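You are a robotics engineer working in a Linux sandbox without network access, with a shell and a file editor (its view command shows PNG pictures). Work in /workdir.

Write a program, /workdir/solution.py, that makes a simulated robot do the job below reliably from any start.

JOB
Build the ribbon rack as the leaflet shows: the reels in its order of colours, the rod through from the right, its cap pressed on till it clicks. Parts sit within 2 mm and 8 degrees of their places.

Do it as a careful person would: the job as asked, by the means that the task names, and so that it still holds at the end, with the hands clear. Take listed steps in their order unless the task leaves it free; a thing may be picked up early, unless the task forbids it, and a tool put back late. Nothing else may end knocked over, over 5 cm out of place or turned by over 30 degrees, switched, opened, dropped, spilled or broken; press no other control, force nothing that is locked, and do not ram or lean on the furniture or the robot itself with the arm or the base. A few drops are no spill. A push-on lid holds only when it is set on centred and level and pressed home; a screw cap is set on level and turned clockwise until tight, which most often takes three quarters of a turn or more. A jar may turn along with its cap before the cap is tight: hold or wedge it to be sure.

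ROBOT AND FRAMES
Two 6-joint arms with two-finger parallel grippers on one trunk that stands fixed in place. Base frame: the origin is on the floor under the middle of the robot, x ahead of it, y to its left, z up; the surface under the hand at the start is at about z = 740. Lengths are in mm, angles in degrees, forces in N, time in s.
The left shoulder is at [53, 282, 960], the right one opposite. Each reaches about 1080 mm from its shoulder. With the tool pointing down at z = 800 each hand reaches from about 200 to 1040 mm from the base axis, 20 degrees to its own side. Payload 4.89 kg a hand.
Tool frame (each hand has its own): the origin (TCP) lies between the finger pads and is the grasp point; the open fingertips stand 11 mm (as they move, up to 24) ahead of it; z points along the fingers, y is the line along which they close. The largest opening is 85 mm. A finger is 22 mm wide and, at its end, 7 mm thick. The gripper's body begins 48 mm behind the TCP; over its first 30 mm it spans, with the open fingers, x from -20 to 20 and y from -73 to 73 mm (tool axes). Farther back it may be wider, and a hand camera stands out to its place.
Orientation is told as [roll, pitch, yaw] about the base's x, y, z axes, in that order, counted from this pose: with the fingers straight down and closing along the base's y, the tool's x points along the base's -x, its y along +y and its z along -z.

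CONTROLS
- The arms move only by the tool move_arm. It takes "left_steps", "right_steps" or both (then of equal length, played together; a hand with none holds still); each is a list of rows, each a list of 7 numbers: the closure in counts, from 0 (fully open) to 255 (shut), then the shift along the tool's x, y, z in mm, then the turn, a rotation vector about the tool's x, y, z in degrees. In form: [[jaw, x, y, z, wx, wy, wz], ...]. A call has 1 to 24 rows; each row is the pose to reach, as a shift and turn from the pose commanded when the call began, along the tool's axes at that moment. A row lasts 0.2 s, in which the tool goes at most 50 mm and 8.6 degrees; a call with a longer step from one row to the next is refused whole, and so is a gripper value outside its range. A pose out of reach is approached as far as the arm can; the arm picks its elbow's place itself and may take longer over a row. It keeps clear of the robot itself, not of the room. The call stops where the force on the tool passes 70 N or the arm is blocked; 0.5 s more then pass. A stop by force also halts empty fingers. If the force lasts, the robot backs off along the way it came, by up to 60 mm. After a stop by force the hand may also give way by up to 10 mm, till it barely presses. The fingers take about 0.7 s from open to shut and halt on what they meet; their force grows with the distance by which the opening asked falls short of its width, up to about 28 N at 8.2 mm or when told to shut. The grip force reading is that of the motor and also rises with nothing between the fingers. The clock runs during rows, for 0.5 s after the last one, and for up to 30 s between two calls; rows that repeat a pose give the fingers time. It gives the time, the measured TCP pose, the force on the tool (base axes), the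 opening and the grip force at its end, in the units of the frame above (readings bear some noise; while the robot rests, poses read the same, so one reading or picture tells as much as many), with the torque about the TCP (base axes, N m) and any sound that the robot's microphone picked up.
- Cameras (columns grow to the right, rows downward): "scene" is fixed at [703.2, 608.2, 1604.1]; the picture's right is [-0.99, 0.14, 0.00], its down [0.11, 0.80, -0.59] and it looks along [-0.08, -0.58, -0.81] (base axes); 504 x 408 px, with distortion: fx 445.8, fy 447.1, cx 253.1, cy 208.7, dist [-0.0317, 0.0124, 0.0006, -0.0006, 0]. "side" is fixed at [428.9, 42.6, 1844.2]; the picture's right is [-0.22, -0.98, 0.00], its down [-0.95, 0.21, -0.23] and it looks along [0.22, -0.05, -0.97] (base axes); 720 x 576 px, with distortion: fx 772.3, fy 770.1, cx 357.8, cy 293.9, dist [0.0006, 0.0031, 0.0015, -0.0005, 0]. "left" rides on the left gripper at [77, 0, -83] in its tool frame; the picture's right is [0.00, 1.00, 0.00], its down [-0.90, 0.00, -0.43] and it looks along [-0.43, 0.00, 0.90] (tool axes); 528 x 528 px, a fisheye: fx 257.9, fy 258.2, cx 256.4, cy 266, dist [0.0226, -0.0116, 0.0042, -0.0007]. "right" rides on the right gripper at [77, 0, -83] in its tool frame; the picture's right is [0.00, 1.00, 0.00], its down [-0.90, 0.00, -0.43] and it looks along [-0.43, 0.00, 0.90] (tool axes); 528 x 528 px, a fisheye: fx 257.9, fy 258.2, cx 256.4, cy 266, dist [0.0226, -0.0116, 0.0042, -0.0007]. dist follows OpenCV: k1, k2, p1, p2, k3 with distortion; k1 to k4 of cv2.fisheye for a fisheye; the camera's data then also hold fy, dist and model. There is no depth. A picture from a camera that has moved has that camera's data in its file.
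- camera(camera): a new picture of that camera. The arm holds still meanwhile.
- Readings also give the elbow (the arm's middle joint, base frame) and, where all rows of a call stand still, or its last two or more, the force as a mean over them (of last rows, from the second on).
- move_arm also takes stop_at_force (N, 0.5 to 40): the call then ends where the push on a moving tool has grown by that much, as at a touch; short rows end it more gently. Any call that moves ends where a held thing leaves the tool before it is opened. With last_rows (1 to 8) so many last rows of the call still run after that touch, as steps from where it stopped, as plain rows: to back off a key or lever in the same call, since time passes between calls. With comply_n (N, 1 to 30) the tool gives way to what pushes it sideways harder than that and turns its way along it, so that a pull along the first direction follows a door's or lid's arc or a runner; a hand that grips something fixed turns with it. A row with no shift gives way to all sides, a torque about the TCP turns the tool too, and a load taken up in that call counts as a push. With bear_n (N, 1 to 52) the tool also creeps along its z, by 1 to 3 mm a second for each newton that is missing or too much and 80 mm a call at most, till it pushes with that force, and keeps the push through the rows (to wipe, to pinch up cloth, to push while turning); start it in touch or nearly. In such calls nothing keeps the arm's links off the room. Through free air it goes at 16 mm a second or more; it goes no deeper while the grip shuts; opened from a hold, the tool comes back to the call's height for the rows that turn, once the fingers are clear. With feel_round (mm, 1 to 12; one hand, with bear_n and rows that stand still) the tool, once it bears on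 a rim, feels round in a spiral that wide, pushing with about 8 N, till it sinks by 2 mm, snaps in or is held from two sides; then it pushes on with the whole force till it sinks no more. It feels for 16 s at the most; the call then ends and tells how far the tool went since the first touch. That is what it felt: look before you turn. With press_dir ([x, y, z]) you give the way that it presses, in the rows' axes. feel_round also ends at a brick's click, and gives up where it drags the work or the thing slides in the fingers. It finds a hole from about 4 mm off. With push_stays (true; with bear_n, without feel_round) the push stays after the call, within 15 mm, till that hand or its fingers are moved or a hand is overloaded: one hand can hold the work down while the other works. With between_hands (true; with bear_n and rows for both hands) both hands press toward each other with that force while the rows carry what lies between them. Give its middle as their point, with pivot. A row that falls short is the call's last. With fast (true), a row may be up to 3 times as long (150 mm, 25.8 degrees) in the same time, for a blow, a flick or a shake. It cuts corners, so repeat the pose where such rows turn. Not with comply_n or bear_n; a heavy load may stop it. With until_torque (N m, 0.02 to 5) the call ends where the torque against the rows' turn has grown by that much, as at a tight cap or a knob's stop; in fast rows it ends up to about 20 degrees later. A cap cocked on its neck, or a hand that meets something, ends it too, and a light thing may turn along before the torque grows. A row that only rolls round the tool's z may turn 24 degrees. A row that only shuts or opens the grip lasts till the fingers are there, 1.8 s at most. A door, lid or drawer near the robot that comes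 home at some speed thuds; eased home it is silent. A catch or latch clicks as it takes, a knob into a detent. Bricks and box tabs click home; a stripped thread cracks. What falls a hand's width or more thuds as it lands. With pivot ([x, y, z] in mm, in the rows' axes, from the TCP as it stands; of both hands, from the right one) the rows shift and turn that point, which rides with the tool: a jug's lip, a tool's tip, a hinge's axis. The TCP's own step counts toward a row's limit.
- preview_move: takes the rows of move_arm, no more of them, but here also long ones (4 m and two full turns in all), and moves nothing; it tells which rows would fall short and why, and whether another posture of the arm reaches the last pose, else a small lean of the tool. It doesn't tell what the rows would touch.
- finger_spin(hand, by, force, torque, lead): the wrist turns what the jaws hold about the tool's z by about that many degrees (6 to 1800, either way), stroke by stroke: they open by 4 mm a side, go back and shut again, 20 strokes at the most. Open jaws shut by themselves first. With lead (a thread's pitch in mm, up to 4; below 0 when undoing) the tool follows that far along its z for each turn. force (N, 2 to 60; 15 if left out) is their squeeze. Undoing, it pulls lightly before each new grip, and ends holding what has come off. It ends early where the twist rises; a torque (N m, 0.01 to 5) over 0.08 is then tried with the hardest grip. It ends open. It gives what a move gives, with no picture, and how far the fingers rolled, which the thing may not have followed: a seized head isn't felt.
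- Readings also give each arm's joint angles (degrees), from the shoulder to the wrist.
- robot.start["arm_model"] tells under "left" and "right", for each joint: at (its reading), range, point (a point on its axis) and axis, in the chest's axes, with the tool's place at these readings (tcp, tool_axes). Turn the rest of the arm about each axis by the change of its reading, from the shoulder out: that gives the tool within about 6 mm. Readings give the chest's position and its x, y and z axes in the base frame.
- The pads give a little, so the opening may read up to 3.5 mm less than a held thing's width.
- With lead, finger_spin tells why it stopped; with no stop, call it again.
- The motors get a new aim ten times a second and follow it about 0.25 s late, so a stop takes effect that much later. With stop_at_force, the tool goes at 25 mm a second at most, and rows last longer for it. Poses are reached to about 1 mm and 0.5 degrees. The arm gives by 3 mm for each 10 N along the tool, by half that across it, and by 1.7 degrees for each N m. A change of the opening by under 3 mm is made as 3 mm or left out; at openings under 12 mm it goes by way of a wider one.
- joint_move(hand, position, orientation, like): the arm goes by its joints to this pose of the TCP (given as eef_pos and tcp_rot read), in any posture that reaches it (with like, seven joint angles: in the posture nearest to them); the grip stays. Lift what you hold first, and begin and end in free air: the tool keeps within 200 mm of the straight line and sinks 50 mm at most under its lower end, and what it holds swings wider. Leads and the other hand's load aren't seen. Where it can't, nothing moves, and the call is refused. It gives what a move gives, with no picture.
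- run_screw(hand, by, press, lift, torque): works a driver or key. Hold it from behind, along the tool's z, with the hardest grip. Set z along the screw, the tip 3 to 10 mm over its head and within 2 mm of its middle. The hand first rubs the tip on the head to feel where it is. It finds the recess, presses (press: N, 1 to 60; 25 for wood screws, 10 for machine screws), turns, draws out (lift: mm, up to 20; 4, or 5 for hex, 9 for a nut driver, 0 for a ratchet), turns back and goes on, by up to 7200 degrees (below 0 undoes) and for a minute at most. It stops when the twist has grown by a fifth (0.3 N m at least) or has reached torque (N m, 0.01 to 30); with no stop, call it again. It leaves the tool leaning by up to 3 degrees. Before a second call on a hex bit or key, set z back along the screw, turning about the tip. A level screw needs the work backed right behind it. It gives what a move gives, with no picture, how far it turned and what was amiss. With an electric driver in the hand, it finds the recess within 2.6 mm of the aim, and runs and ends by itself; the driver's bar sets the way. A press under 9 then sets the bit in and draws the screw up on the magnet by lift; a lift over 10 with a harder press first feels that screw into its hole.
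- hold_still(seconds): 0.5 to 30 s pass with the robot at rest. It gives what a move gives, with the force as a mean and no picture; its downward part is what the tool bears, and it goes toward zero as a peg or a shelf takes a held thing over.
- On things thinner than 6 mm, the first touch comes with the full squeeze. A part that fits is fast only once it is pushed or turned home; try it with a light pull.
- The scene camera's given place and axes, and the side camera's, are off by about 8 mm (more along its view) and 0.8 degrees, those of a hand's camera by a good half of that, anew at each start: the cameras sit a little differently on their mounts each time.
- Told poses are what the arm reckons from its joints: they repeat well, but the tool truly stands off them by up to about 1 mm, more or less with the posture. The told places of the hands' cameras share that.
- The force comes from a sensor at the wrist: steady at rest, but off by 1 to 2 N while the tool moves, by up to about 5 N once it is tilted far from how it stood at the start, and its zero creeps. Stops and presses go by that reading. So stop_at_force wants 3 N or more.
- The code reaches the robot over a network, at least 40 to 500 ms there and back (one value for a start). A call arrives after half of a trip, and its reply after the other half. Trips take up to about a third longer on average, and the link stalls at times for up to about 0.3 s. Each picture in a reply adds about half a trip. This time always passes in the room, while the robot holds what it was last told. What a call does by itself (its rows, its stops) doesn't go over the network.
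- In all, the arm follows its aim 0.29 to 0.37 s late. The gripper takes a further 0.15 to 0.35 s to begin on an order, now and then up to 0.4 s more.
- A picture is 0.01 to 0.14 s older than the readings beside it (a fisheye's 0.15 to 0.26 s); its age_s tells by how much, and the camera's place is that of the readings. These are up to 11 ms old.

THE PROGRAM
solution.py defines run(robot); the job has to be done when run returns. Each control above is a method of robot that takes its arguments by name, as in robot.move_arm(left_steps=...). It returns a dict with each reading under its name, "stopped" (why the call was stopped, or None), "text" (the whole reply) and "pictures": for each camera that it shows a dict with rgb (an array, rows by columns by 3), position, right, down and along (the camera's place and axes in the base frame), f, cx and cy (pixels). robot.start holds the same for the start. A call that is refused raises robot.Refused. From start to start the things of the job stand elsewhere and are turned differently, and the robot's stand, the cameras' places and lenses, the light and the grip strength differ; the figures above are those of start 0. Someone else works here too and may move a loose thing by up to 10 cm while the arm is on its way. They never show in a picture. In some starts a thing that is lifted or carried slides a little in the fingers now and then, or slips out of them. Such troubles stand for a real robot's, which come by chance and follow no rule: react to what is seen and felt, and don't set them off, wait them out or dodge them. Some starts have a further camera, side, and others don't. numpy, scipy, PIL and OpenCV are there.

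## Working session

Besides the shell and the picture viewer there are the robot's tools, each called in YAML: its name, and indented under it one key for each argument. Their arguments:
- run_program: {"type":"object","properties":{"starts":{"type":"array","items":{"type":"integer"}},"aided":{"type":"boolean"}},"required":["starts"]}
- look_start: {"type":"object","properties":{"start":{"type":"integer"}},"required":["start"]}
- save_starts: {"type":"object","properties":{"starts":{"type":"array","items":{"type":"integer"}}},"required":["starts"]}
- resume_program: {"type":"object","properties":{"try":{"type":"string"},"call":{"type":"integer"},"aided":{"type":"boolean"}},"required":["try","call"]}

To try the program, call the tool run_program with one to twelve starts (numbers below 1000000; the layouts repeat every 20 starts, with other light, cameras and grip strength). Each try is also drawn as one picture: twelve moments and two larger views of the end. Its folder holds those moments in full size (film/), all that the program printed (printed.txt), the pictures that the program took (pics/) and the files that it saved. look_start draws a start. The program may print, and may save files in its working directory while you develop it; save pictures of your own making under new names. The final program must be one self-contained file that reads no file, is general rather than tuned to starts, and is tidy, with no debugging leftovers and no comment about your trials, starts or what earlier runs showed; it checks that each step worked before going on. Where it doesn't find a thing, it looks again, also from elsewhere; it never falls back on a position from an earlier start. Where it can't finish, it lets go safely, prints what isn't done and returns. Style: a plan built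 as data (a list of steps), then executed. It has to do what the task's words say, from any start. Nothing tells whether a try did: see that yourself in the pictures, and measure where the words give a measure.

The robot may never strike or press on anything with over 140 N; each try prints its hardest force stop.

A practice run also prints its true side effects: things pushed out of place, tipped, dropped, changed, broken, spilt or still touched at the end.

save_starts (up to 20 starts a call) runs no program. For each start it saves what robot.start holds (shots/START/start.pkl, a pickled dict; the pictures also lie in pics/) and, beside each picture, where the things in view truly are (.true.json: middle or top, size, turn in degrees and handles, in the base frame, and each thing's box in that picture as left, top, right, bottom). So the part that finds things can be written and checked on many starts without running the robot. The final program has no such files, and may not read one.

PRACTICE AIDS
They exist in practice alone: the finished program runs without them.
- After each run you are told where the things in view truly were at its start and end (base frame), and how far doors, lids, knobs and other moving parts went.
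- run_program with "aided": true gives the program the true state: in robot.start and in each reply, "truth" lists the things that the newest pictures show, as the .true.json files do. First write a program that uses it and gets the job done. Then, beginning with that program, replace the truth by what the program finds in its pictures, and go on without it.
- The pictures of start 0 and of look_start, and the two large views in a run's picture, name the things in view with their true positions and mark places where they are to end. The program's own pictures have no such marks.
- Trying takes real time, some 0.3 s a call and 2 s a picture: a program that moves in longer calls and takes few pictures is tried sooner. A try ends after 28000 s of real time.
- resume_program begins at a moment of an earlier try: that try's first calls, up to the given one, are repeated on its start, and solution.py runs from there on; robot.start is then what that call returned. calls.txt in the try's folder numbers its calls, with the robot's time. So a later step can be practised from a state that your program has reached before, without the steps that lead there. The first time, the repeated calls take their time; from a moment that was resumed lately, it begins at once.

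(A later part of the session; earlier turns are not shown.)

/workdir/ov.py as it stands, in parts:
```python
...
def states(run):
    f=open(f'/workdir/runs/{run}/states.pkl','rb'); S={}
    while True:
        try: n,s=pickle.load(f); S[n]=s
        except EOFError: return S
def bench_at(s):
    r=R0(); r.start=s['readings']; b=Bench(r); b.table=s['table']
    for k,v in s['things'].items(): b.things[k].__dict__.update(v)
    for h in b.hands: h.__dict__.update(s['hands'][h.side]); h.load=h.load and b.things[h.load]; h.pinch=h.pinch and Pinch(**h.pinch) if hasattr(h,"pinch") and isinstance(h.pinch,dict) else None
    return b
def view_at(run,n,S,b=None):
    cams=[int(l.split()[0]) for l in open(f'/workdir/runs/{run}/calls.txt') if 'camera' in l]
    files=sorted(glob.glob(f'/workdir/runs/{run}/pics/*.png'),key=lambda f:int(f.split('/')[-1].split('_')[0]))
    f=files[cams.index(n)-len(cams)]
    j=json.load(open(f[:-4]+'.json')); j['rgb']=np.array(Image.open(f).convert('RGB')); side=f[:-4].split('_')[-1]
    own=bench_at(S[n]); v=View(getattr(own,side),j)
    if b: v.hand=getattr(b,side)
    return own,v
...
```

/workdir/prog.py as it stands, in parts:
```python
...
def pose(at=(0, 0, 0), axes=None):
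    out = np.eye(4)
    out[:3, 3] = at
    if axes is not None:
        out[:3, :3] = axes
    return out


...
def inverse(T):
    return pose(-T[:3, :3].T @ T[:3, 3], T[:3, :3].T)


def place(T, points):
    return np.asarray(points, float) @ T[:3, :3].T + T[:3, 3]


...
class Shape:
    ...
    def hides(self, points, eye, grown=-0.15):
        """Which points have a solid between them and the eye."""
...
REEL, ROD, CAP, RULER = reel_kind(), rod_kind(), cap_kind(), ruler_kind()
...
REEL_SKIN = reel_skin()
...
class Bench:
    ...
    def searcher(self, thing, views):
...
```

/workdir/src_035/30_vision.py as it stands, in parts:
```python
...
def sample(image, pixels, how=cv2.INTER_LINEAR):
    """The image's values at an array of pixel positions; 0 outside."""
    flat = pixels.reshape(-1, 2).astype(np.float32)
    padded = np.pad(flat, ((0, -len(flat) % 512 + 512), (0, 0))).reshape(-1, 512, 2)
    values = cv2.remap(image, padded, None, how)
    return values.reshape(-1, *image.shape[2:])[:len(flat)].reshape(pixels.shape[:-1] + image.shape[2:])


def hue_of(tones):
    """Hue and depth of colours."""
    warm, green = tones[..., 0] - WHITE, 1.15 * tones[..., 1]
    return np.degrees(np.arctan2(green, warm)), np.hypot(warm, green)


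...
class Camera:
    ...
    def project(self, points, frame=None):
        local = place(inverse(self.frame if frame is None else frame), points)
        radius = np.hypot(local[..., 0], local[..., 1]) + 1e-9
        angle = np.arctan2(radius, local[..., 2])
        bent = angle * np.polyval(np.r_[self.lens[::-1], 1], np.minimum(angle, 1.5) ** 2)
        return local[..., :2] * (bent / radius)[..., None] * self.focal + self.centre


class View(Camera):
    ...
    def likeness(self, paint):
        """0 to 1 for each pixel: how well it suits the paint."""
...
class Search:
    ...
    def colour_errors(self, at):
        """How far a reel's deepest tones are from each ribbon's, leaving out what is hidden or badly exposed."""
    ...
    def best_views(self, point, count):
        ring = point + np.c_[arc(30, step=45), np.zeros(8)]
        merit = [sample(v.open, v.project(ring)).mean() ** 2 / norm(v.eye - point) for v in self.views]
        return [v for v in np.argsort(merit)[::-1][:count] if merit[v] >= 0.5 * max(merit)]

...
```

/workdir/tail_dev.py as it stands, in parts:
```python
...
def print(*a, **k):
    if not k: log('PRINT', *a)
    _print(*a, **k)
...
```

run_program:
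  starts: [140,141,142,143,144,145,146,147,148]

```text
start 140: the program ran to its end; ended at 2893 s after 878 calls; force stops 0; side effects: none; picture: runs/038_start140/film.png
truly, at the start (base frame, mm): rack base middle [714.0, -28.0, 758.0], turned -94.0 degrees; end cheek middle [757.0, 316.0, 784.0], turned -77.0 degrees; divider middle [658.0, 340.0, 778.0], turned -77.0 degrees; divider middle [669.0, 295.0, 778.0], turned -77.0 degrees; divider middle [690.0, 206.0, 778.0], turned -77.0 degrees; divider middle [746.0, 361.0, 778.0], turned -77.0 degrees; divider middle [767.0, 271.0, 778.0], turned -77.0 degrees; divider middle [778.0, 226.0, 778.0], turned -77.0 degrees; end cheek middle [680.0, 250.0, 784.0], turned -77.0 degrees; ribbon reel middle [622.0, -296.0, 751.0], turned 94.0 degrees; ribbon reel middle [822.0, -187.0, 751.0], turned 90.0 degrees; ribbon reel middle [708.0, -308.0, 751.0], turned 156.0 degrees; ribbon reel middle [722.0, -221.0, 751.0], turned -170.0 degrees; ribbon reel middle [883.0, -482.0, 751.0], turned -123.0 degrees; ribbon reel middle [916.0, -274.0, 751.0], turned 147.0 degrees; ribbon reel middle [683.0, -431.0, 751.0], turned 67.0 degrees
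truly, at the end (base frame, mm): rack base middle [714.0, -28.0, 758.0], turned -94.0 degrees; end cheek middle [719.0, -142.0, 787.0], turned 86.0 degrees; divider middle [721.0, -108.0, 781.0], turned -94.0 degrees; divider middle [726.0, -45.0, 781.0], turned -94.0 degrees; divider middle [733.0, 50.0, 781.0], turned -94.0 degrees; divider middle [724.0, -76.0, 781.0], turned -94.0 degrees; divider middle [728.0, -12.0, 781.0], turned -94.0 degrees; divider middle [731.0, 19.0, 781.0], turned -94.0 degrees; end cheek middle [736.0, 84.0, 787.0], turned -94.0 degrees; ribbon reel middle [734.0, 66.0, 790.0], turned -4.0 degrees; ribbon reel middle [732.0, 35.0, 790.0], turned -4.0 degrees; ribbon reel middle [730.0, 3.0, 789.0], turned -4.0 degrees; ribbon reel middle [727.0, -29.0, 789.0], turned -4.0 degrees; ribbon reel middle [725.0, -60.0, 790.0], turned 176.0 degrees; ribbon reel middle [723.0, -91.0, 789.0], turned 176.0 degrees; ribbon reel middle [720.0, -124.0, 789.0], turned -4.0 degrees
right cheek: the right cheek has left the left hand
divider 6: the divider 6 has left the left hand
the check before the reels: the divider 5 does not sit in its place
divider 2: the divider 5 is nowhere to be seen
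divider 2: the divider 5 is nowhere to be seen
divider 2: the divider 5 is nowhere to be seen
divider 2: the divider 5 is nowhere to be seen
divider 2: the divider 5 is nowhere to be seen
divider 2: the divider 5 is nowhere to be seen
divider 2: the divider 5 is nowhere to be seen
divider 5: the divider 5 is not where it was
divider 5: the divider 5 has left the left hand
red reel: the red reel has left the right hand
rod: the rod has left the right hand
cap: the cap has left the left hand
ruler: the ruler has left the right hand
the rack is built

start 141: the program ran to its end; ended at 1809 s after 693 calls; force stops 0; side effects: none; picture: runs/038_start141/film.png
truly, at the start (base frame, mm): rack base middle [676.0, -6.0, 758.0], turned -99.0 degrees; end cheek middle [647.0, 350.0, 784.0], turned -92.0 degrees; divider middle [558.0, 398.0, 778.0], turned -92.0 degrees; divider middle [557.0, 352.0, 778.0], turned -92.0 degrees; divider middle [554.0, 260.0, 778.0], turned -92.0 degrees; divider middle [648.0, 396.0, 778.0], turned -92.0 degrees; divider middle [646.0, 304.0, 778.0], turned -92.0 degrees; divider middle [644.0, 258.0, 778.0], turned -92.0 degrees; end cheek middle [556.0, 306.0, 784.0], turned -92.0 degrees; ribbon reel middle [664.0, -303.0, 751.0], turned -134.0 degrees; ribbon reel middle [781.0, -223.0, 751.0], turned -122.0 degrees; ribbon reel middle [499.0, -470.0, 751.0], turned 59.0 degrees; ribbon reel middle [644.0, -216.0, 751.0], turned 76.0 degrees; ribbon reel middle [629.0, -400.0, 751.0], turned 97.0 degrees; ribbon reel middle [851.0, -358.0, 751.0], turned 46.0 degrees; ribbon reel middle [442.0, -148.0, 751.0], turned 107.0 degrees
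truly, at the end (base frame, mm): rack base middle [692.0, -6.0, 758.0], turned -106.0 degrees; end cheek middle [673.0, -118.0, 787.0], turned -106.0 degrees; divider middle [682.0, -85.0, 781.0], turned -106.0 degrees; divider middle [699.0, -25.0, 781.0], turned -106.0 degrees; divider middle [717.0, 36.0, 781.0], turned -106.0 degrees; divider middle [691.0, -55.0, 781.0], turned -106.0 degrees; divider middle [708.0, 6.0, 781.0], turned -106.0 degrees; divider middle [726.0, 67.0, 781.0], turned -106.0 degrees; end cheek middle [735.0, 99.0, 787.0], turned -106.0 degrees; ribbon reel middle [730.0, 81.0, 790.0], turned 164.0 degrees; ribbon reel middle [722.0, 52.0, 790.0], turned 164.0 degrees; ribbon reel middle [713.0, 21.0, 790.0], turned 164.0 degrees; ribbon reel middle [704.0, -8.0, 790.0], turned -16.0 degrees; ribbon reel middle [695.0, -40.0, 790.0], turned 164.0 degrees; ribbon reel middle [686.0, -70.0, 790.0], turned 164.0 degrees; ribbon reel middle [678.0, -101.0, 789.0], turned 164.0 degrees
right cheek: the right cheek has left the left hand
divider 1: the divider 1 has left the left hand
divider 1: the divider 1 does not go into its seat
green reel: the green reel has left the right hand
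rod: the rod has left the right hand
cap: the cap is not where it was
cap: the cap has left the left hand
cap: the cap does not show in the fingers
ruler: the ruler has left the left hand
ruler: no grip brings the ruler to its seat
the rack is built

start 142: the program ran to its end; ended at 1571 s after 584 calls; force stops 0; side effects: none; picture: runs/038_start142/film.png
truly, at the start (base frame, mm): rack base middle [662.0, 3.0, 758.0], turned -90.0 degrees; end cheek middle [739.0, 291.0, 784.0], turned -82.0 degrees; divider middle [644.0, 324.0, 778.0], turned -82.0 degrees; divider middle [650.0, 278.0, 778.0], turned -82.0 degrees; divider middle [663.0, 187.0, 778.0], turned -82.0 degrees; divider middle [733.0, 336.0, 778.0], turned -82.0 degrees; divider middle [746.0, 245.0, 778.0], turned -82.0 degrees; divider middle [752.0, 200.0, 778.0], turned -82.0 degrees; end cheek middle [657.0, 233.0, 784.0], turned -82.0 degrees; ribbon reel middle [546.0, -250.0, 751.0], turned 83.0 degrees; ribbon reel middle [729.0, -200.0, 751.0], turned 136.0 degrees; ribbon reel middle [672.0, -322.0, 751.0], turned -163.0 degrees; ribbon reel middle [503.0, -71.0, 751.0], turned -63.0 degrees; ribbon reel middle [709.0, -460.0, 751.0], turned -12.0 degrees; ribbon reel middle [848.0, -269.0, 751.0], turned -36.0 degrees; ribbon reel middle [509.0, -348.0, 751.0], turned 171.0 degrees
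truly, at the end (base frame, mm): rack base middle [662.0, 2.0, 758.0], turned -90.0 degrees; end cheek middle [675.0, -111.0, 787.0], turned -90.0 degrees; divider middle [675.0, -46.0, 781.0], turned -90.0 degrees; divider middle [675.0, -14.0, 781.0], turned -90.0 degrees; divider middle [675.0, 81.0, 781.0], turned -90.0 degrees; divider middle [675.0, -78.0, 781.0], turned -90.0 degrees; divider middle [675.0, 18.0, 781.0], turned -90.0 degrees; divider middle [675.0, 49.0, 781.0], turned -90.0 degrees; end cheek middle [675.0, 115.0, 787.0], turned -90.0 degrees; ribbon reel middle [675.0, 97.0, 790.0], turned -180.0 degrees; ribbon reel middle [675.0, 65.0, 790.0], turned 0.0 degrees; ribbon reel middle [675.0, 33.0, 789.0], turned -180.0 degrees; ribbon reel middle [675.0, 3.0, 789.0], turned -180.0 degrees; ribbon reel middle [675.0, -30.0, 789.0], turned 0.0 degrees; ribbon reel middle [675.0, -62.0, 790.0], turned 0.0 degrees; ribbon reel middle [675.0, -93.0, 790.0], turned -180.0 degrees
right cheek: the right cheek has left the left hand
right cheek: the right cheek is nowhere to be seen
right cheek: the right cheek is nowhere to be seen
divider 6: the divider 6 has left the left hand
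orange reel: the orange reel has left the right hand
rod: the rod has left the right hand
ruler: the ruler has left the left hand
the rack is built

start 143: the program ran to its end; ended at 1853 s after 590 calls; force stops 0; side effects: none; picture: runs/038_start143/film.png
truly, at the start (base frame, mm): rack base middle [603.0, -2.0, 758.0], turned 171.0 degrees; end cheek middle [737.0, 374.0, 784.0], turned -67.0 degrees; divider middle [636.0, 381.0, 778.0], turned -67.0 degrees; divider middle [654.0, 339.0, 778.0], turned -67.0 degrees; divider middle [690.0, 254.0, 778.0], turned -67.0 degrees; divider middle [719.0, 417.0, 778.0], turned -67.0 degrees; divider middle [755.0, 332.0, 778.0], turned -67.0 degrees; divider middle [773.0, 290.0, 778.0], turned -67.0 degrees; end cheek middle [672.0, 297.0, 784.0], turned -67.0 degrees; ribbon reel middle [651.0, -305.0, 751.0], turned 172.0 degrees; ribbon reel middle [707.0, -148.0, 751.0], turned -35.0 degrees; ribbon reel middle [587.0, -394.0, 751.0], turned 107.0 degrees; ribbon reel middle [540.0, -192.0, 751.0], turned 31.0 degrees; ribbon reel middle [740.0, -453.0, 751.0], turned -114.0 degrees; ribbon reel middle [780.0, -310.0, 751.0], turned -139.0 degrees; ribbon reel middle [410.0, -352.0, 751.0], turned 78.0 degrees
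truly, at the end (base frame, mm): rack base middle [565.0, 12.0, 758.0], turned -90.0 degrees; end cheek middle [577.0, -100.0, 787.0], turned -90.0 degrees; divider middle [578.0, -35.0, 781.0], turned -90.0 degrees; divider middle [578.0, -4.0, 781.0], turned -90.0 degrees; divider middle [578.0, 92.0, 781.0], turned -90.0 degrees; divider middle [577.0, -67.0, 781.0], turned -90.0 degrees; divider middle [578.0, 28.0, 781.0], turned -90.0 degrees; divider middle [577.0, 60.0, 781.0], turned -90.0 degrees; end cheek middle [578.0, 125.0, 787.0], turned -90.0 degrees; ribbon reel middle [578.0, 107.0, 790.0], turned 0.0 degrees; ribbon reel middle [578.0, 75.0, 790.0], turned 0.0 degrees; ribbon reel middle [578.0, 46.0, 790.0], turned 180.0 degrees; ribbon reel middle [578.0, 13.0, 790.0], turned 180.0 degrees; ribbon reel middle [577.0, -20.0, 790.0], turned 180.0 degrees; ribbon reel middle [577.0, -52.0, 790.0], turned 180.0 degrees; ribbon reel middle [577.0, -82.0, 790.0], turned 180.0 degrees
left cheek: the left cheek has left the left hand
divider 3: the divider 3 has left the left hand
red reel: the red reel has left the right hand
rod: the rod has left the right hand
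cap: the cap has left the left hand
ruler: the ruler has left the left hand
ruler: no hand can get at the ruler
ruler: no hand can get at the ruler
ruler: no hand can get at the ruler
ruler: no hand can get at the ruler
ruler: no hand can get at the ruler
ruler: no hand can get at the ruler
ruler: no hand can get at the ruler
ruler: no hand can get at the ruler
ruler: no hand can get at the ruler
ruler: no hand can get at the ruler
ruler: no hand can get at the ruler
not done: ruler, centring rod and reels

start 144: the program ran to its end; ended at 2627 s after 430 calls; force stops 0; side effects: none; picture: runs/038_start144/film.png
truly, at the start (base frame, mm): rack base middle [718.0, -89.0, 758.0], turned -86.0 degrees; end cheek middle [775.0, 187.0, 784.0], turned -85.0 degrees; divider middle [682.0, 225.0, 778.0], turned -85.0 degrees; divider middle [686.0, 180.0, 778.0], turned -85.0 degrees; divider middle [693.0, 88.0, 778.0], turned -85.0 degrees; divider middle [772.0, 233.0, 778.0], turned -85.0 degrees; divider middle [779.0, 141.0, 778.0], turned -85.0 degrees; divider middle [783.0, 95.0, 778.0], turned -85.0 degrees; end cheek middle [690.0, 134.0, 784.0], turned -85.0 degrees; ribbon reel middle [697.0, -414.0, 751.0], turned -122.0 degrees; ribbon reel middle [790.0, -292.0, 751.0], turned -176.0 degrees; ribbon reel middle [548.0, -501.0, 751.0], turned 49.0 degrees; ribbon reel middle [602.0, -161.0, 751.0], turned 84.0 degrees; ribbon reel middle [742.0, -539.0, 751.0], turned -16.0 degrees; ribbon reel middle [880.0, -397.0, 751.0], turned 35.0 degrees; ribbon reel middle [600.0, -358.0, 751.0], turned 142.0 degrees
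truly, at the end (base frame, mm): rack base middle [718.0, -89.0, 758.0], turned -86.0 degrees; end cheek middle [971.0, 177.0, 764.0], turned -87.0 degrees; divider middle [682.0, 225.0, 778.0], turned -85.0 degrees; divider middle [686.0, 180.0, 778.0], turned -85.0 degrees; divider middle [693.0, 88.0, 778.0], turned -85.0 degrees; divider middle [772.0, 233.0, 778.0], turned -85.0 degrees; divider middle [779.0, 141.0, 778.0], turned -85.0 degrees; divider middle [783.0, 95.0, 778.0], turned -85.0 degrees; end cheek middle [723.0, 25.0, 787.0], turned -86.0 degrees; ribbon reel middle [697.0, -414.0, 751.0], turned -122.0 degrees; ribbon reel middle [790.0, -292.0, 751.0], turned -176.0 degrees; ribbon reel middle [548.0, -501.0, 751.0], turned 49.0 degrees; ribbon reel middle [602.0, -161.0, 751.0], turned 84.0 degrees; ribbon reel middle [742.0, -539.0, 751.0], turned -16.0 degrees; ribbon reel middle [880.0, -397.0, 751.0], turned 35.0 degrees; ribbon reel middle [600.0, -358.0, 751.0], turned 142.0 degrees
right cheek: the right cheek has left the left hand
right cheek: no grip brings the right cheek to its seat
right cheek: no grip brings the right cheek to its seat
right cheek: no grip brings the right cheek to its seat
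right cheek: no grip brings the right cheek to its seat
right cheek: no grip brings the right cheek to its seat
right cheek: no grip brings the right cheek to its seat
right cheek: no grip brings the right cheek to its seat
right cheek: no grip brings the right cheek to its seat
right cheek: no grip brings the right cheek to its seat
right cheek: no grip brings the right cheek to its seat
right cheek: no grip brings the right cheek to its seat
not done: right cheek, divider 1, divider 2, divider 3, divider 4, divider 5, divider 6, the check before the reels, red reel, orange reel, yellow reel, green reel, blue reel, purple reel, pink reel, the check before the rod, rod, cap, ruler, centring rod and reels

start 145: the program ran to its end; ended at 1234 s after 494 calls; force stops 0; side effects: none; picture: runs/038_start145/film.png
truly, at the start (base frame, mm): rack base middle [729.0, 66.0, 758.0], turned -92.0 degrees; end cheek middle [864.0, 396.0, 784.0], turned -102.0 degrees; divider middle [785.0, 459.0, 778.0], turned -102.0 degrees; divider middle [776.0, 414.0, 778.0], turned -102.0 degrees; divider middle [757.0, 324.0, 778.0], turned -102.0 degrees; divider middle [873.0, 441.0, 778.0], turned -102.0 degrees; divider middle [854.0, 351.0, 778.0], turned -102.0 degrees; divider middle [845.0, 306.0, 778.0], turned -102.0 degrees; end cheek middle [766.0, 369.0, 784.0], turned -102.0 degrees; ribbon reel middle [743.0, -249.0, 751.0], turned -160.0 degrees; ribbon reel middle [848.0, -104.0, 751.0], turned 87.0 degrees; ribbon reel middle [469.0, -272.0, 751.0], turned -63.0 degrees; ribbon reel middle [730.0, -126.0, 751.0], turned 89.0 degrees; ribbon reel middle [755.0, -374.0, 751.0], turned -116.0 degrees; ribbon reel middle [847.0,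 -239.0, 751.0], turned 17.0 degrees; ribbon reel middle [515.0, -185.0, 751.0], turned -9.0 degrees
truly, at the end (base frame, mm): rack base middle [729.0, 66.0, 758.0], turned -92.0 degrees; end cheek middle [739.0, -47.0, 787.0], turned -92.0 degrees; divider middle [740.0, -14.0, 781.0], turned -92.0 degrees; divider middle [742.0, 50.0, 781.0], turned -92.0 degrees; divider middle [744.0, 113.0, 781.0], turned -92.0 degrees; divider middle [741.0, 18.0, 781.0], turned -92.0 degrees; divider middle [743.0, 81.0, 781.0], turned -92.0 degrees; divider middle [745.0, 145.0, 781.0], turned -92.0 degrees; end cheek middle [746.0, 178.0, 787.0], turned -92.0 degrees; ribbon reel middle [745.0, 160.0, 789.0], turned 178.0 degrees; ribbon reel middle [744.0, 130.0, 789.0], turned -2.0 degrees; ribbon reel middle [743.0, 98.0, 790.0], turned -2.0 degrees; ribbon reel middle [742.0, 66.0, 789.0], turned -2.0 degrees; ribbon reel middle [742.0, 34.0, 790.0], turned 178.0 degrees; ribbon reel middle [741.0, 2.0, 789.0], turned -2.0 degrees; ribbon reel middle [740.0, -29.0, 790.0], turned -2.0 degrees
left cheek: the left cheek has left the left hand
divider 3: the divider 3 has left the left hand
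orange reel: the orange reel has left the right hand
rod: the rod has left the right hand
cap: the cap has left the left hand
ruler: the ruler has left the left hand
the rack is built

start 146: the program ran to its end; ended at 1275 s after 528 calls; force stops 0; side effects: none; picture: runs/038_start146/film.png
truly, at the start (base frame, mm): rack base middle [735.0, -16.0, 758.0], turned -90.0 degrees; end cheek middle [797.0, 306.0, 784.0], turned -106.0 degrees; divider middle [723.0, 375.0, 778.0], turned -106.0 degrees; divider middle [711.0, 330.0, 778.0], turned -106.0 degrees; divider middle [686.0, 242.0, 778.0], turned -106.0 degrees; divider middle [810.0, 351.0, 778.0], turned -106.0 degrees; divider middle [785.0, 262.0, 778.0], turned -106.0 degrees; divider middle [773.0, 218.0, 778.0], turned -106.0 degrees; end cheek middle [698.0, 286.0, 784.0], turned -106.0 degrees; ribbon reel middle [591.0, -202.0, 751.0], turned 115.0 degrees; ribbon reel middle [879.0, -250.0, 751.0], turned 88.0 degrees; ribbon reel middle [613.0, -461.0, 751.0], turned -17.0 degrees; ribbon reel middle [759.0, -237.0, 751.0], turned 106.0 degrees; ribbon reel middle [760.0, -464.0, 751.0], turned -105.0 degrees; ribbon reel middle [889.0, -382.0, 751.0], turned -156.0 degrees; ribbon reel middle [588.0, -314.0, 751.0], turned 72.0 degrees
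truly, at the end (base frame, mm): rack base middle [735.0, -17.0, 758.0], turned -90.0 degrees; end cheek middle [749.0, -130.0, 787.0], turned -90.0 degrees; divider middle [749.0, -96.0, 781.0], turned -90.0 degrees; divider middle [748.0, -33.0, 781.0], turned -90.0 degrees; divider middle [748.0, 31.0, 781.0], turned -90.0 degrees; divider middle [749.0, -65.0, 781.0], turned -90.0 degrees; divider middle [748.0, -1.0, 781.0], turned -90.0 degrees; divider middle [748.0, 62.0, 781.0], turned -90.0 degrees; end cheek middle [748.0, 96.0, 787.0], turned -90.0 degrees; ribbon reel middle [748.0, 78.0, 789.0], turned 180.0 degrees; ribbon reel middle [748.0, 47.0, 790.0], turned 0.0 degrees; ribbon reel middle [748.0, 14.0, 789.0], turned 0.0 degrees; ribbon reel middle [748.0, -18.0, 789.0], turned 0.0 degrees; ribbon reel middle [748.0, -49.0, 790.0], turned -180.0 degrees; ribbon reel middle [748.0, -81.0, 790.0], turned -180.0 degrees; ribbon reel middle [748.0, -111.0, 790.0], turned -180.0 degrees
left cheek: the left cheek has left the left hand
left cheek: the left cheek does not go into its seat
divider 3: the divider 3 has left the left hand
orange reel: the orange reel has left the right hand
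rod: the rod has left the right hand
ruler: the ruler has left the left hand
the rack is built

start 147: the program ran to its end; ended at 1274 s after 500 calls; force stops 0; side effects: none; picture: runs/038_start147/film.png
truly, at the start (base frame, mm): rack base middle [717.0, -1.0, 758.0], turned -93.0 degrees; end cheek middle [686.0, 369.0, 784.0], turned -64.0 degrees; divider middle [585.0, 371.0, 778.0], turned -64.0 degrees; divider middle [606.0, 330.0, 778.0], turned -64.0 degrees; divider middle [646.0, 247.0, 778.0], turned -64.0 degrees; divider middle [666.0, 410.0, 778.0], turned -64.0 degrees; divider middle [707.0, 328.0, 778.0], turned -64.0 degrees; divider middle [727.0, 286.0, 778.0], turned -64.0 degrees; end cheek middle [626.0, 288.0, 784.0], turned -64.0 degrees; ribbon reel middle [726.0, -283.0, 751.0], turned 90.0 degrees; ribbon reel middle [822.0, -211.0, 751.0], turned 147.0 degrees; ribbon reel middle [514.0, -316.0, 751.0], turned 14.0 degrees; ribbon reel middle [715.0, -177.0, 751.0], turned 92.0 degrees; ribbon reel middle [676.0, -442.0, 751.0], turned -37.0 degrees; ribbon reel middle [894.0, -365.0, 751.0], turned -102.0 degrees; ribbon reel middle [605.0, -257.0, 751.0], turned -14.0 degrees
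truly, at the end (base frame, mm): rack base middle [717.0, -1.0, 758.0], turned -93.0 degrees; end cheek middle [724.0, -115.0, 787.0], turned -93.0 degrees; divider middle [727.0, -50.0, 781.0], turned -93.0 degrees; divider middle [729.0, -17.0, 781.0], turned -93.0 degrees; divider middle [734.0, 77.0, 781.0], turned -93.0 degrees; divider middle [725.0, -81.0, 781.0], turned -93.0 degrees; divider middle [730.0, 14.0, 781.0], turned -93.0 degrees; divider middle [732.0, 45.0, 781.0], turned -93.0 degrees; end cheek middle [736.0, 111.0, 787.0], turned -93.0 degrees; ribbon reel middle [735.0, 94.0, 790.0], turned 177.0 degrees; ribbon reel middle [733.0, 62.0, 789.0], turned -3.0 degrees; ribbon reel middle [731.0, 30.0, 790.0], turned -3.0 degrees; ribbon reel middle [730.0, -2.0, 789.0], turned 177.0 degrees; ribbon reel middle [728.0, -34.0, 789.0], turned -3.0 degrees; ribbon reel middle [726.0, -66.0, 789.0], turned -3.0 degrees; ribbon reel middle [725.0, -96.0, 790.0], turned -3.0 degrees
divider 4: the divider 4 has left the left hand
blue reel: the blue reel has left the right hand
rod: the rod has left the right hand
cap: the cap has left the left hand
cap: the cap does not show in the fingers
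ruler: the ruler has left the left hand
the rack is built

start 148: the program ran to its end; ended at 2340 s after 878 calls; force stops 0; side effects: none; picture: runs/038_start148/film.png
truly, at the start (base frame, mm): rack base middle [738.0, 57.0, 758.0], turned 92.0 degrees; end cheek middle [690.0, 320.0, 784.0], turned -117.0 degrees; divider middle [630.0, 402.0, 778.0], turned -117.0 degrees; divider middle [610.0, 361.0, 778.0], turned -117.0 degrees; divider middle [568.0, 279.0, 778.0], turned -117.0 degrees; divider middle [711.0, 361.0, 778.0], turned -117.0 degrees; divider middle [669.0, 279.0, 778.0], turned -117.0 degrees; divider middle [648.0, 238.0, 778.0], turned -117.0 degrees; end cheek middle [589.0, 320.0, 784.0], turned -117.0 degrees; ribbon reel middle [743.0, -256.0, 751.0], turned 120.0 degrees; ribbon reel middle [831.0, -137.0, 751.0], turned 85.0 degrees; ribbon reel middle [535.0, -330.0, 751.0], turned 130.0 degrees; ribbon reel middle [692.0, -144.0, 751.0], turned 118.0 degrees; ribbon reel middle [669.0, -382.0, 751.0], turned -178.0 degrees; ribbon reel middle [840.0, -289.0, 751.0], turned 100.0 degrees; ribbon reel middle [652.0, -254.0, 751.0], turned 107.0 degrees
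truly, at the end (base frame, mm): rack base middle [732.0, 45.0, 758.0], turned -89.0 degrees; end cheek middle [747.0, -67.0, 787.0], turned -89.0 degrees; divider middle [747.0, -34.0, 781.0], turned -89.0 degrees; divider middle [746.0, 29.0, 781.0], turned -89.0 degrees; divider middle [745.0, 93.0, 781.0], turned -89.0 degrees; divider middle [746.0, -2.0, 781.0], turned -89.0 degrees; divider middle [745.0, 61.0, 781.0], turned -89.0 degrees; divider middle [745.0, 125.0, 781.0], turned -89.0 degrees; end cheek middle [744.0, 158.0, 787.0], turned -89.0 degrees; ribbon reel middle [744.0, 140.0, 790.0], turned 1.0 degrees; ribbon reel middle [745.0, 108.0, 790.0], turned 1.0 degrees; ribbon reel middle [745.0, 78.0, 790.0], turned -179.0 degrees; ribbon reel middle [745.0, 47.0, 789.0], turned 1.0 degrees; ribbon reel middle [746.0, 13.0, 789.0], turned 1.0 degrees; ribbon reel middle [746.0, -18.0, 789.0], turned -179.0 degrees; ribbon reel middle [747.0, -49.0, 789.0], turned 1.0 degrees
left cheek: the left cheek has left the left hand
divider 6: the divider 6 has left the left hand
blue reel: the blue reel has left the right hand
the check before the rod: the reels are not in the leaflet's order
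the check before the rod: the reels are not in the leaflet's order
blue reel: the blue reel is not where it was
blue reel: the blue reel is not where it was
the check before the rod: the reels are not in the leaflet's order
the check before the rod: the reels are not in the leaflet's order
blue reel: the blue reel is not where it was
rod: the rod has left the right hand
ruler: the ruler has left the right hand
the rack is built
```

```bash
cd /workdir; grep -n "PRINT\|STEP\|reels\|find \|grip .*reel" runs/038_start148/log.txt | sed -n '/reels (/p;/STEP red reel/,/STEP rod/p' | cut -c1-210 | sed 's/^[0-9]*://' | head -90
```

```text
[41 85s]   reels ('red', array([ 743., -256.])) ('orange', array([ 831., -138.])) ('yellow', array([ 535., -330.])) ('green', array([ 691., -144.])) ('blue', array([ 669., -383.])) ('purple', array([ 839., -2
[230 559s] STEP red reel cpu 119
[230 559s]   grip red reel w54+18 right c6.4 t49/41 s0
[243 594s] STEP orange reel cpu 124
[243 594s]   grip orange reel w54+18 right c6.0 t49/41 s0
[257 629s] STEP yellow reel cpu 129
[257 629s]   grip yellow reel w54+18 right c5.8 t49/41 s0
[271 664s] STEP green reel cpu 134
[271 664s]   grip green reel w54+18 right c6.4 t53/37 s0
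[285 703s] STEP blue reel cpu 140
[285 703s]   grip blue reel w54+18 right c5.4 t49/41 s0
[293 734s] PRINT blue reel: the blue reel has left the right hand
[300 754s]   find blue reel True 
[300 754s] STEP blue reel cpu 155
[300 754s]   grip blue reel w54+18 left c2.7 t35/22 s0
[312 789s] STEP purple reel cpu 158
[312 789s]   grip purple reel w54+18 right c6.5 t53/37 s0
[347 858s] STEP pink reel cpu 167
[347 858s]   grip pink reel w54+18 right c5.8 t49/41 s0
[364 900s] STEP the check before the rod cpu 176
[378 938s] PRINT the check before the rod: the reels are not in the leaflet's order
[380 942s] STEP blue reel cpu 182
[380 942s]   grip pink reel w54+18 right c6.1 t41/49 s3
[392 993s]   grip blue reel w54+18 left c1.0 t7/8 s0
[406 1026s] STEP purple reel cpu 212
[406 1026s]   grip purple reel w54+18 right c0.8 t4/4 s0
[421 1061s] STEP pink reel cpu 214
[421 1061s]   grip pink reel w54+18 right c5.9 t49/41 s0
[438 1109s] STEP the check before the rod cpu 222
[453 1147s] PRINT the check before the rod: the reels are not in the leaflet's order
[455 1152s] STEP blue reel cpu 227
[455 1152s]   grip purple reel w54+18 right c6.1 t41/49 s3
[467 1202s]   grip blue reel w54+18 right c1.0 t4/4 s0
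[469 1209s] PRINT blue reel: the blue reel is not where it was
[475 1225s]   find blue reel True 
[475 1225s] STEP blue reel cpu 267
[475 1225s]   grip blue reel w54+18 right c1.0 t16/11 s0
[479 1243s] PRINT blue reel: the blue reel is not where it was
[485 1258s]   find blue reel True 
[485 1258s] STEP blue reel cpu 281
[485 1258s]   grip blue reel w54+18 right c1.0 t8/4 s0
[498 1298s] STEP purple reel cpu 284
[498 1298s]   grip pink reel w54+18 left c6.4 t41/49 s3
[513 1351s]   grip purple reel w54+18 left c5.8 t49/41 s0
[527 1384s] STEP pink reel cpu 310
[527 1384s]   grip pink reel w54+18 left c6.1 t49/41 s0
[539 1418s] STEP the check before the rod cpu 317
[552 1452s] PRINT the check before the rod: the reels are not in the leaflet's order
[554 1457s] STEP blue reel cpu 322
[554 1457s]   grip pink reel w54+18 right c6.1 t41/49 s3
[566 1509s]   grip blue reel w54+18 left c0.9 t3/4 s0
[579 1541s] STEP purple reel cpu 354
[579 1541s]   grip purple reel w54+18 right c0.8 t7/8 s0
[593 1575s] STEP pink reel cpu 357
[593 1575s]   grip pink reel w54+18 right c5.8 t49/41 s0
[610 1625s] STEP the check before the rod cpu 366
[624 1662s] PRINT the check before the rod: the reels are not in the leaflet's order
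[626 1667s] STEP blue reel cpu 372
[626 1667s]   grip purple reel w54+18 right c6.1 t41/49 s3
[637 1716s]   grip blue reel w54+18 right c1.0 t3/4 s0
[639 1723s] PRINT blue reel: the blue reel is not where it was
[646 1740s]   find blue reel True 
[646 1740s] STEP blue reel cpu 411
[646 1740s]   grip blue reel w54+18 right c1.0 t4/4 s0
[659 1777s] STEP purple reel cpu 413
[659 1777s]   grip pink reel w54+18 left c6.4 t41/49 s3
[673 1827s]   grip purple reel w54+18 left c5.8 t49/41 s0
[686 1858s] STEP pink reel cpu 435
[686 1858s]   grip pink reel w54+18 left c6.1 t49/41 s0
[700 1895s] STEP the check before the rod cpu 443
[713 1929s] STEP rod cpu 449
```

```bash
cd /workdir && export OMP_NUM_THREADS=1 OPENBLAS_NUM_THREADS=1 && sed -n '1,110p' src/30_vision.py; awk '$1>=364 && $1<=378 && /camera/' runs/038_start148/calls.txt | tr '\n' ';'; cat t_hue5.py
```

```text
# --------------------------------------------------------------------------
# Vision: fisheye views, fitting shapes to their edges, searching for parts
# --------------------------------------------------------------------------
CAMERA = pose((77, 0, -83)) @ turn(Y, -25.45) @ turn(Z, 90)
GAMMA = 2.2
SURE, LIKELY = 1.15, 0.9            # merits of a fit


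def sample(image, pixels, how=cv2.INTER_LINEAR):
    """The image's values at an array of pixel positions; 0 outside."""
    flat = pixels.reshape(-1, 2).astype(np.float32)
    padded = np.pad(flat, ((0, -len(flat) % 512 + 512), (0, 0))).reshape(-1, 512, 2)
    values = cv2.remap(image, padded, None, how)
    return values.reshape(-1, *image.shape[2:])[:len(flat)].reshape(pixels.shape[:-1] + image.shape[2:])


def hue_of(tones):
    """Hue and depth of colours."""
    warm, green = tones[..., 0] - WHITE, 1.15 * tones[..., 1]
    return np.degrees(np.arctan2(green, warm)), np.hypot(warm, green)


def nearest_edges(image, pixels, normals, span):
    """Offset and strength of the best edge along each normal."""
    steps = np.arange(-span - 1, span + 1.01, 0.5)
    along = normals[:, ::-1] * (1, -1)
    line = pixels[:, None] + steps[:, None] * normals[:, None]
    lines = line + np.array([-1, 0, 1])[:, None, None, None] * along[:, None]
    profile = sample(image, lines, cv2.INTER_CUBIC).mean(0)
    seen = 255 * np.maximum(profile, 0) ** (1 / GAMMA)
    slope, strength = (norm(p[:, 2:] - p[:, :-2], axis=2) for p in (profile, seen))
    peaks = (slope[:, 1:-1] >= slope[:, :-2]) & (slope[:, 1:-1] >= slope[:, 2:])
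    merit = strength[:, 1:-1] * peaks * np.exp(-(steps[2:-2] / span) ** 2)
    rows, best = np.arange(len(pixels)), merit.argmax(1) + 1
    before, top, after = (slope[rows, best + k] for k in (-1, 0, 1))
    offset = steps[best + 1] + (before - after) / (4 * (before - 2 * top + after) - 1e-9)
    contrast = strength[rows, best] * 150 / (seen[rows, best + 1].mean(1) + 50)
    return np.clip(offset, -span, span), contrast * (merit.max(1) > 0)


class Camera:
    """Where a hand's camera was for one picture, and how its lens draws."""

    def __init__(self, hand, picture):
        axes = np.array([picture["right"], picture["down"], picture["along"]], float).T
        self.hand = hand
        self.told = pose(hand.reading("eef_pos"), Rotation.from_matrix(axes).as_matrix() @ CAMERA[:3, :3].T)
        self.focal = np.array([picture["f"], picture["fy"]])
        self.centre = np.array([picture["cx"], picture["cy"]])
        self.lens = np.asarray(picture["dist"], float)

    @property
    def tool(self):
        return shifted(self.told, self.hand.offset)

    @property
    def frame(self):
        return self.tool @ CAMERA @ self.hand.mount

    @property
    def eye(self):
        return self.frame[:3, 3]

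    def project(self, points, frame=None):
        local = place(inverse(self.frame if frame is None else frame), points)
        radius = np.hypot(local[..., 0], local[..., 1]) + 1e-9
        angle = np.arctan2(radius, local[..., 2])
        bent = angle * np.polyval(np.r_[self.lens[::-1], 1], np.minimum(angle, 1.5) ** 2)
        return local[..., :2] * (bent / radius)[..., None] * self.focal + self.centre


class View(Camera):
    """One picture of a hand's camera."""

    def __init__(self, hand, picture):
        super().__init__(hand, picture)
        self.camera, self.rgb = Camera(hand, picture), np.asarray(picture["rgb"])
        self.opening = round(hand.width)
        self.linear = cv2.GaussianBlur((self.rgb / np.float32(255)) ** GAMMA, (0, 0), 0.6)
        self.fields = {}

    def cover(self, shape, at, grown=0):
        """A mask of the pixels that a shape takes up."""
        mask = np.zeros(self.rgb.shape[:2], np.uint8)
        share = np.linspace(0, 1, 5)[:, None, None]
        for hull in shape.hulls:
            ends = np.roll(hull, 1, 0), np.roll(hull, len(hull) // 2, 0)
            points = np.vstack([hull + share * (end - hull) for end in ends]).reshape(-1, 3)
            pixels = self.project(place(at, points)).round().astype(np.int32)
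            if norm(pixels - self.centre, axis=1).min() < 300:
                cv2.fillConvexPoly(mask, cv2.convexHull(pixels), 1)
        return cv2.dilate(mask, np.ones((2 * grown + 1,) * 2, np.uint8)) > 0

    def open(self):
        """1 where the picture shows the room rather than the fingers or the lens's rim."""
        rows, columns = np.indices(self.rgb.shape[:2])
        inside = np.hypot(columns - self.centre[0], rows - self.centre[1]) < 255
        inside[:6] = inside[-6:] = inside[:, :6] = inside[:, -6:] = False
        fingers = self.cover(gripper_shape(self.opening, False), self.tool, 5)
        return (inside & ~fingers).astype(np.float32)

    def tones(self):
        """Log colour of each pixel against the table's."""
        red, green, blue = np.log(255 * self.linear ** (1 / GAMMA) + 4).transpose(2, 0, 1)
        tones = np.dstack([red - blue, green - (red + blue) / 2, (red + green + blue) / 3])
        seen = tones[::3, ::3][self.open[::3, ::3] > 0]
        seen = seen[(np.abs(seen[:, 1]) < 0.1) & (seen[:, 2] > 3.7)]
        bluish = seen[seen[:, 0] <= min(np.percentile(seen[:, 0], 8) + 0.2, -0.06)]
364 900.5 s camera;367 911.0 s camera;369 914.5 s camera;371 919.7 s camera;373 923.0 s camera;376 934.2 s camera;378 937.9 s camera;from pv import *
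from ov import states,bench_at,view_at
import re
runs=sorted(os.path.basename(r) for r in glob.glob('runs/0*') if re.match('0(13|15|16|18|19|25|29)',os.path.basename(r)))[int(sys.argv[1])::2]
M=[];OWN=[]
for run in runs:
    try:
        S=states(run); L=open(f'runs/{run}/log.txt').read()
    except Exception: continue
    m=re.search(r'\[(\d+) \d+s\] STEP the check before the rod',L)
    if not m: continue
    ns=[int(x) for x in re.findall(r'\[(\d+) \d+s\]   sight base',L[m.end():])[:3]]
    cams=[int(l.split()[0]) for l in open(f'runs/{run}/calls.txt') if 'camera' in l]; E=[]
    for n,own in zip(ns,((0,1),(2,3,4),(5,6))):
        r,v=view_at(run,n,S); _,v0=view_at(run,cams[cams.index(n)-1],S)
        E+=[r.searcher(r.reels[i],[v0,v]).colour_errors(r.reels[i].pose) for i in own]
    e=np.array([list(x.values()) for x in E]); OWN.append(np.diag(e))
    M.append(min((e[i,j]**2+e[j,i]**2-e[i,i]**2-e[j,j]**2) for i in range(7) for j in range(i)))
    if any(r.reels[k] is not t for k,t in name_reels(r,E).items()): print('BAD',run)
print(len(M),'margins',np.sort(M)[:5].round(),'own max',np.max(OWN,0).round())
```

```bash
cd /workdir && export OMP_NUM_THREADS=1 OPENBLAS_NUM_THREADS=1 && sed -n '110,135p' src/30_vision.py; cat > t_hue6.py <<'E'
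from ov import *
run='038_start148'; S=states(run)
for n0,n,own in ((367,369,(0,1)),(371,373,(2,3,4)),(376,378,(5,6))):
    r,v=view_at(run,min(n,377) if 0 else n,S); _,v0=view_at(run,n0,S); r=bench_at(S[n0])
    for i in own:
        s=r.searcher(r.reels[i],[v0,v]); print(r.reels[i].name, np.array(list(s.colour_errors(r.reels[i].pose).values())).round(), s.best_views(r.reels[i].pose[:3,3],3))
        for view in (v0,v):
            pts=place(r.reels[i].pose,REEL_SKIN)
            for shape,where in [(REEL.shape,r.reels[i].pose)]+s.others:
                back=inverse(where); pts=pts[~shape.hides(place(back,pts),place(back,view.eye))]
            seen,rgb,clear,table=(sample(im,view.project(pts)) for im in (view.tones,view.rgb,view.open,view.likeness('table')))
            ok=(rgb.max(1)<245)&(seen[:,2]>-1.5)&(clear>0.9)&(table<0.5)
            h,d=hue_of(seen)
            print('    ',len(pts),'ok',ok.sum(),'clip',(rgb.max(1)>=245).sum(),'dark',(seen[:,2]<=-1.5).sum(),'table',(table>=.5).sum(),'rgb',np.median(rgb,0),'hue',np.median(h[ok]) if ok.any() else None,'depth',np.median(d[ok]) if ok.any() else None)
E
python3 t_hue6.py; python3 mx.py 038_start148:371:base 038_start148:373:base 038_start148:376:base 038_start148:378:base -r -h200
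```

```text
        bluish = seen[seen[:, 0] <= min(np.percentile(seen[:, 0], 8) + 0.2, -0.06)]
        return tones - (np.median(bluish, 0) if len(bluish) > 200 else np.float32([-WHITE, 0, 5]))

    def tints(self):
        """The picture without its light and shade, so that highlights leave no edges."""
        return self.linear - self.linear.mean(2, keepdims=True) + np.float32(0.15)

    def likeness(self, paint):
        """0 to 1 for each pixel: how well it suits the paint."""
        if paint in RIBBONS:
            hue, depth = hue_of(self.tones)
            return np.clip(np.minimum(2 - np.abs(wrap(hue - RIBBONS[paint][0])) / 10, 10 * depth - 0.5), 0, 1)
        low, high = np.float32(PAINTS[paint]).T
        inside = np.minimum(self.tones - low, high - self.tones) / np.float32([0.1, 0.05, 0.2])
        return np.clip(0.5 + inside.min(2), 0, 1)

    def edge_field(self, blur):
        """Strength times doubled direction of the picture's edges."""
        if blur not in self.fields:
            picture = 40 * np.log(255 * self.linear ** (1 / GAMMA) + 25)
            gx, gy = (cv2.Sobel(picture, cv2.CV_32F, *order) / 8 for order in ((1, 0), (0, 1)))
            doubled = np.dstack([(gx * gx - gy * gy).sum(2), 2 * (gx * gy).sum(2)])
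            doubled *= (self.open / (np.hypot(doubled[..., 0], doubled[..., 1]) + 2.5))[..., None]
            self.fields[blur] = cv2.GaussianBlur(doubled, (0, 0), blur) * np.float32(0.75 + blur / 4)
        return self.fields[blur]
red reel [  4.  27.  48. 118. 153.  93.  50.] [np.int64(0), np.int64(1)]
     193 ok 150 clip 28 dark 15 table 0 rgb [107.  63.  53.] hue -10.639457 depth 0.52582616
     198 ok 179 clip 19 dark 0 table 0 rgb [210.  151.  142.5] hue -13.937513 depth 0.28164053
orange reel [ 32.  14.  23.  90. 178. 115.  59.] [np.int64(1), np.int64(0)]
     128 ok 83 clip 45 dark 0 table 0 rgb [209.  151.5  72.5] hue 2.02166 depth 0.63356084
     198 ok 114 clip 84 dark 0 table 0 rgb [149. 139.  93.] hue 1.3667799 depth 0.3978221
yellow reel [ 47.  19.   7.  73. 165. 132.  76.] [np.int64(0), np.int64(1)]
     165 ok 120 clip 45 dark 0 table 0 rgb [169. 163.  95.] hue 13.317768 depth 0.49307847
     165 ok 105 clip 60 dark 0 table 0 rgb [222. 199. 106.] hue 15.0649 depth 0.54782987
green reel [122.  92.  71.   4.  91. 154. 146.] [np.int64(0), np.int64(1)]
     98 ok 82 clip 16 dark 0 table 0 rgb [108.  167.  123.5] hue 91.090935 depth 0.6273398
     99 ok 92 clip 7 dark 0 table 0 rgb [100. 187. 117.] hue 87.03218 depth 0.5864885
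blue reel [145. 175. 167.  98.  10.  58. 120.] [np.int64(0), np.int64(1)]
     170 ok 94 clip 56 dark 0 table 38 rgb [113.  154.5 204.5] hue -110.38193 depth 0.11113453
     171 ok 103 clip 53 dark 1 table 25 rgb [121. 155. 215.] hue -137.85378 depth 0.09370304
purple reel [ 89. 119. 138. 155.  62.   5.  65.] [np.int64(1), np.int64(0)]
     105 ok 75 clip 30 dark 0 table 0 rgb [119.  98. 184.] hue -103.722855 depth 0.42053553
     141 ok 124 clip 17 dark 0 table 0 rgb [159. 152. 211.] hue -65.353165 depth 0.23986372
pink reel [ 36.  49.  62. 123. 147.  83.  21.] [np.int64(0), np.int64(1)]
     198 ok 142 clip 47 dark 9 table 0 rgb [100.   79.5  87.5] hue -30.175247 depth 0.44701648
     198 ok 136 clip 62 dark 0 table 0 rgb [214. 187. 212.] hue -16.810717 depth 0.2053895
```

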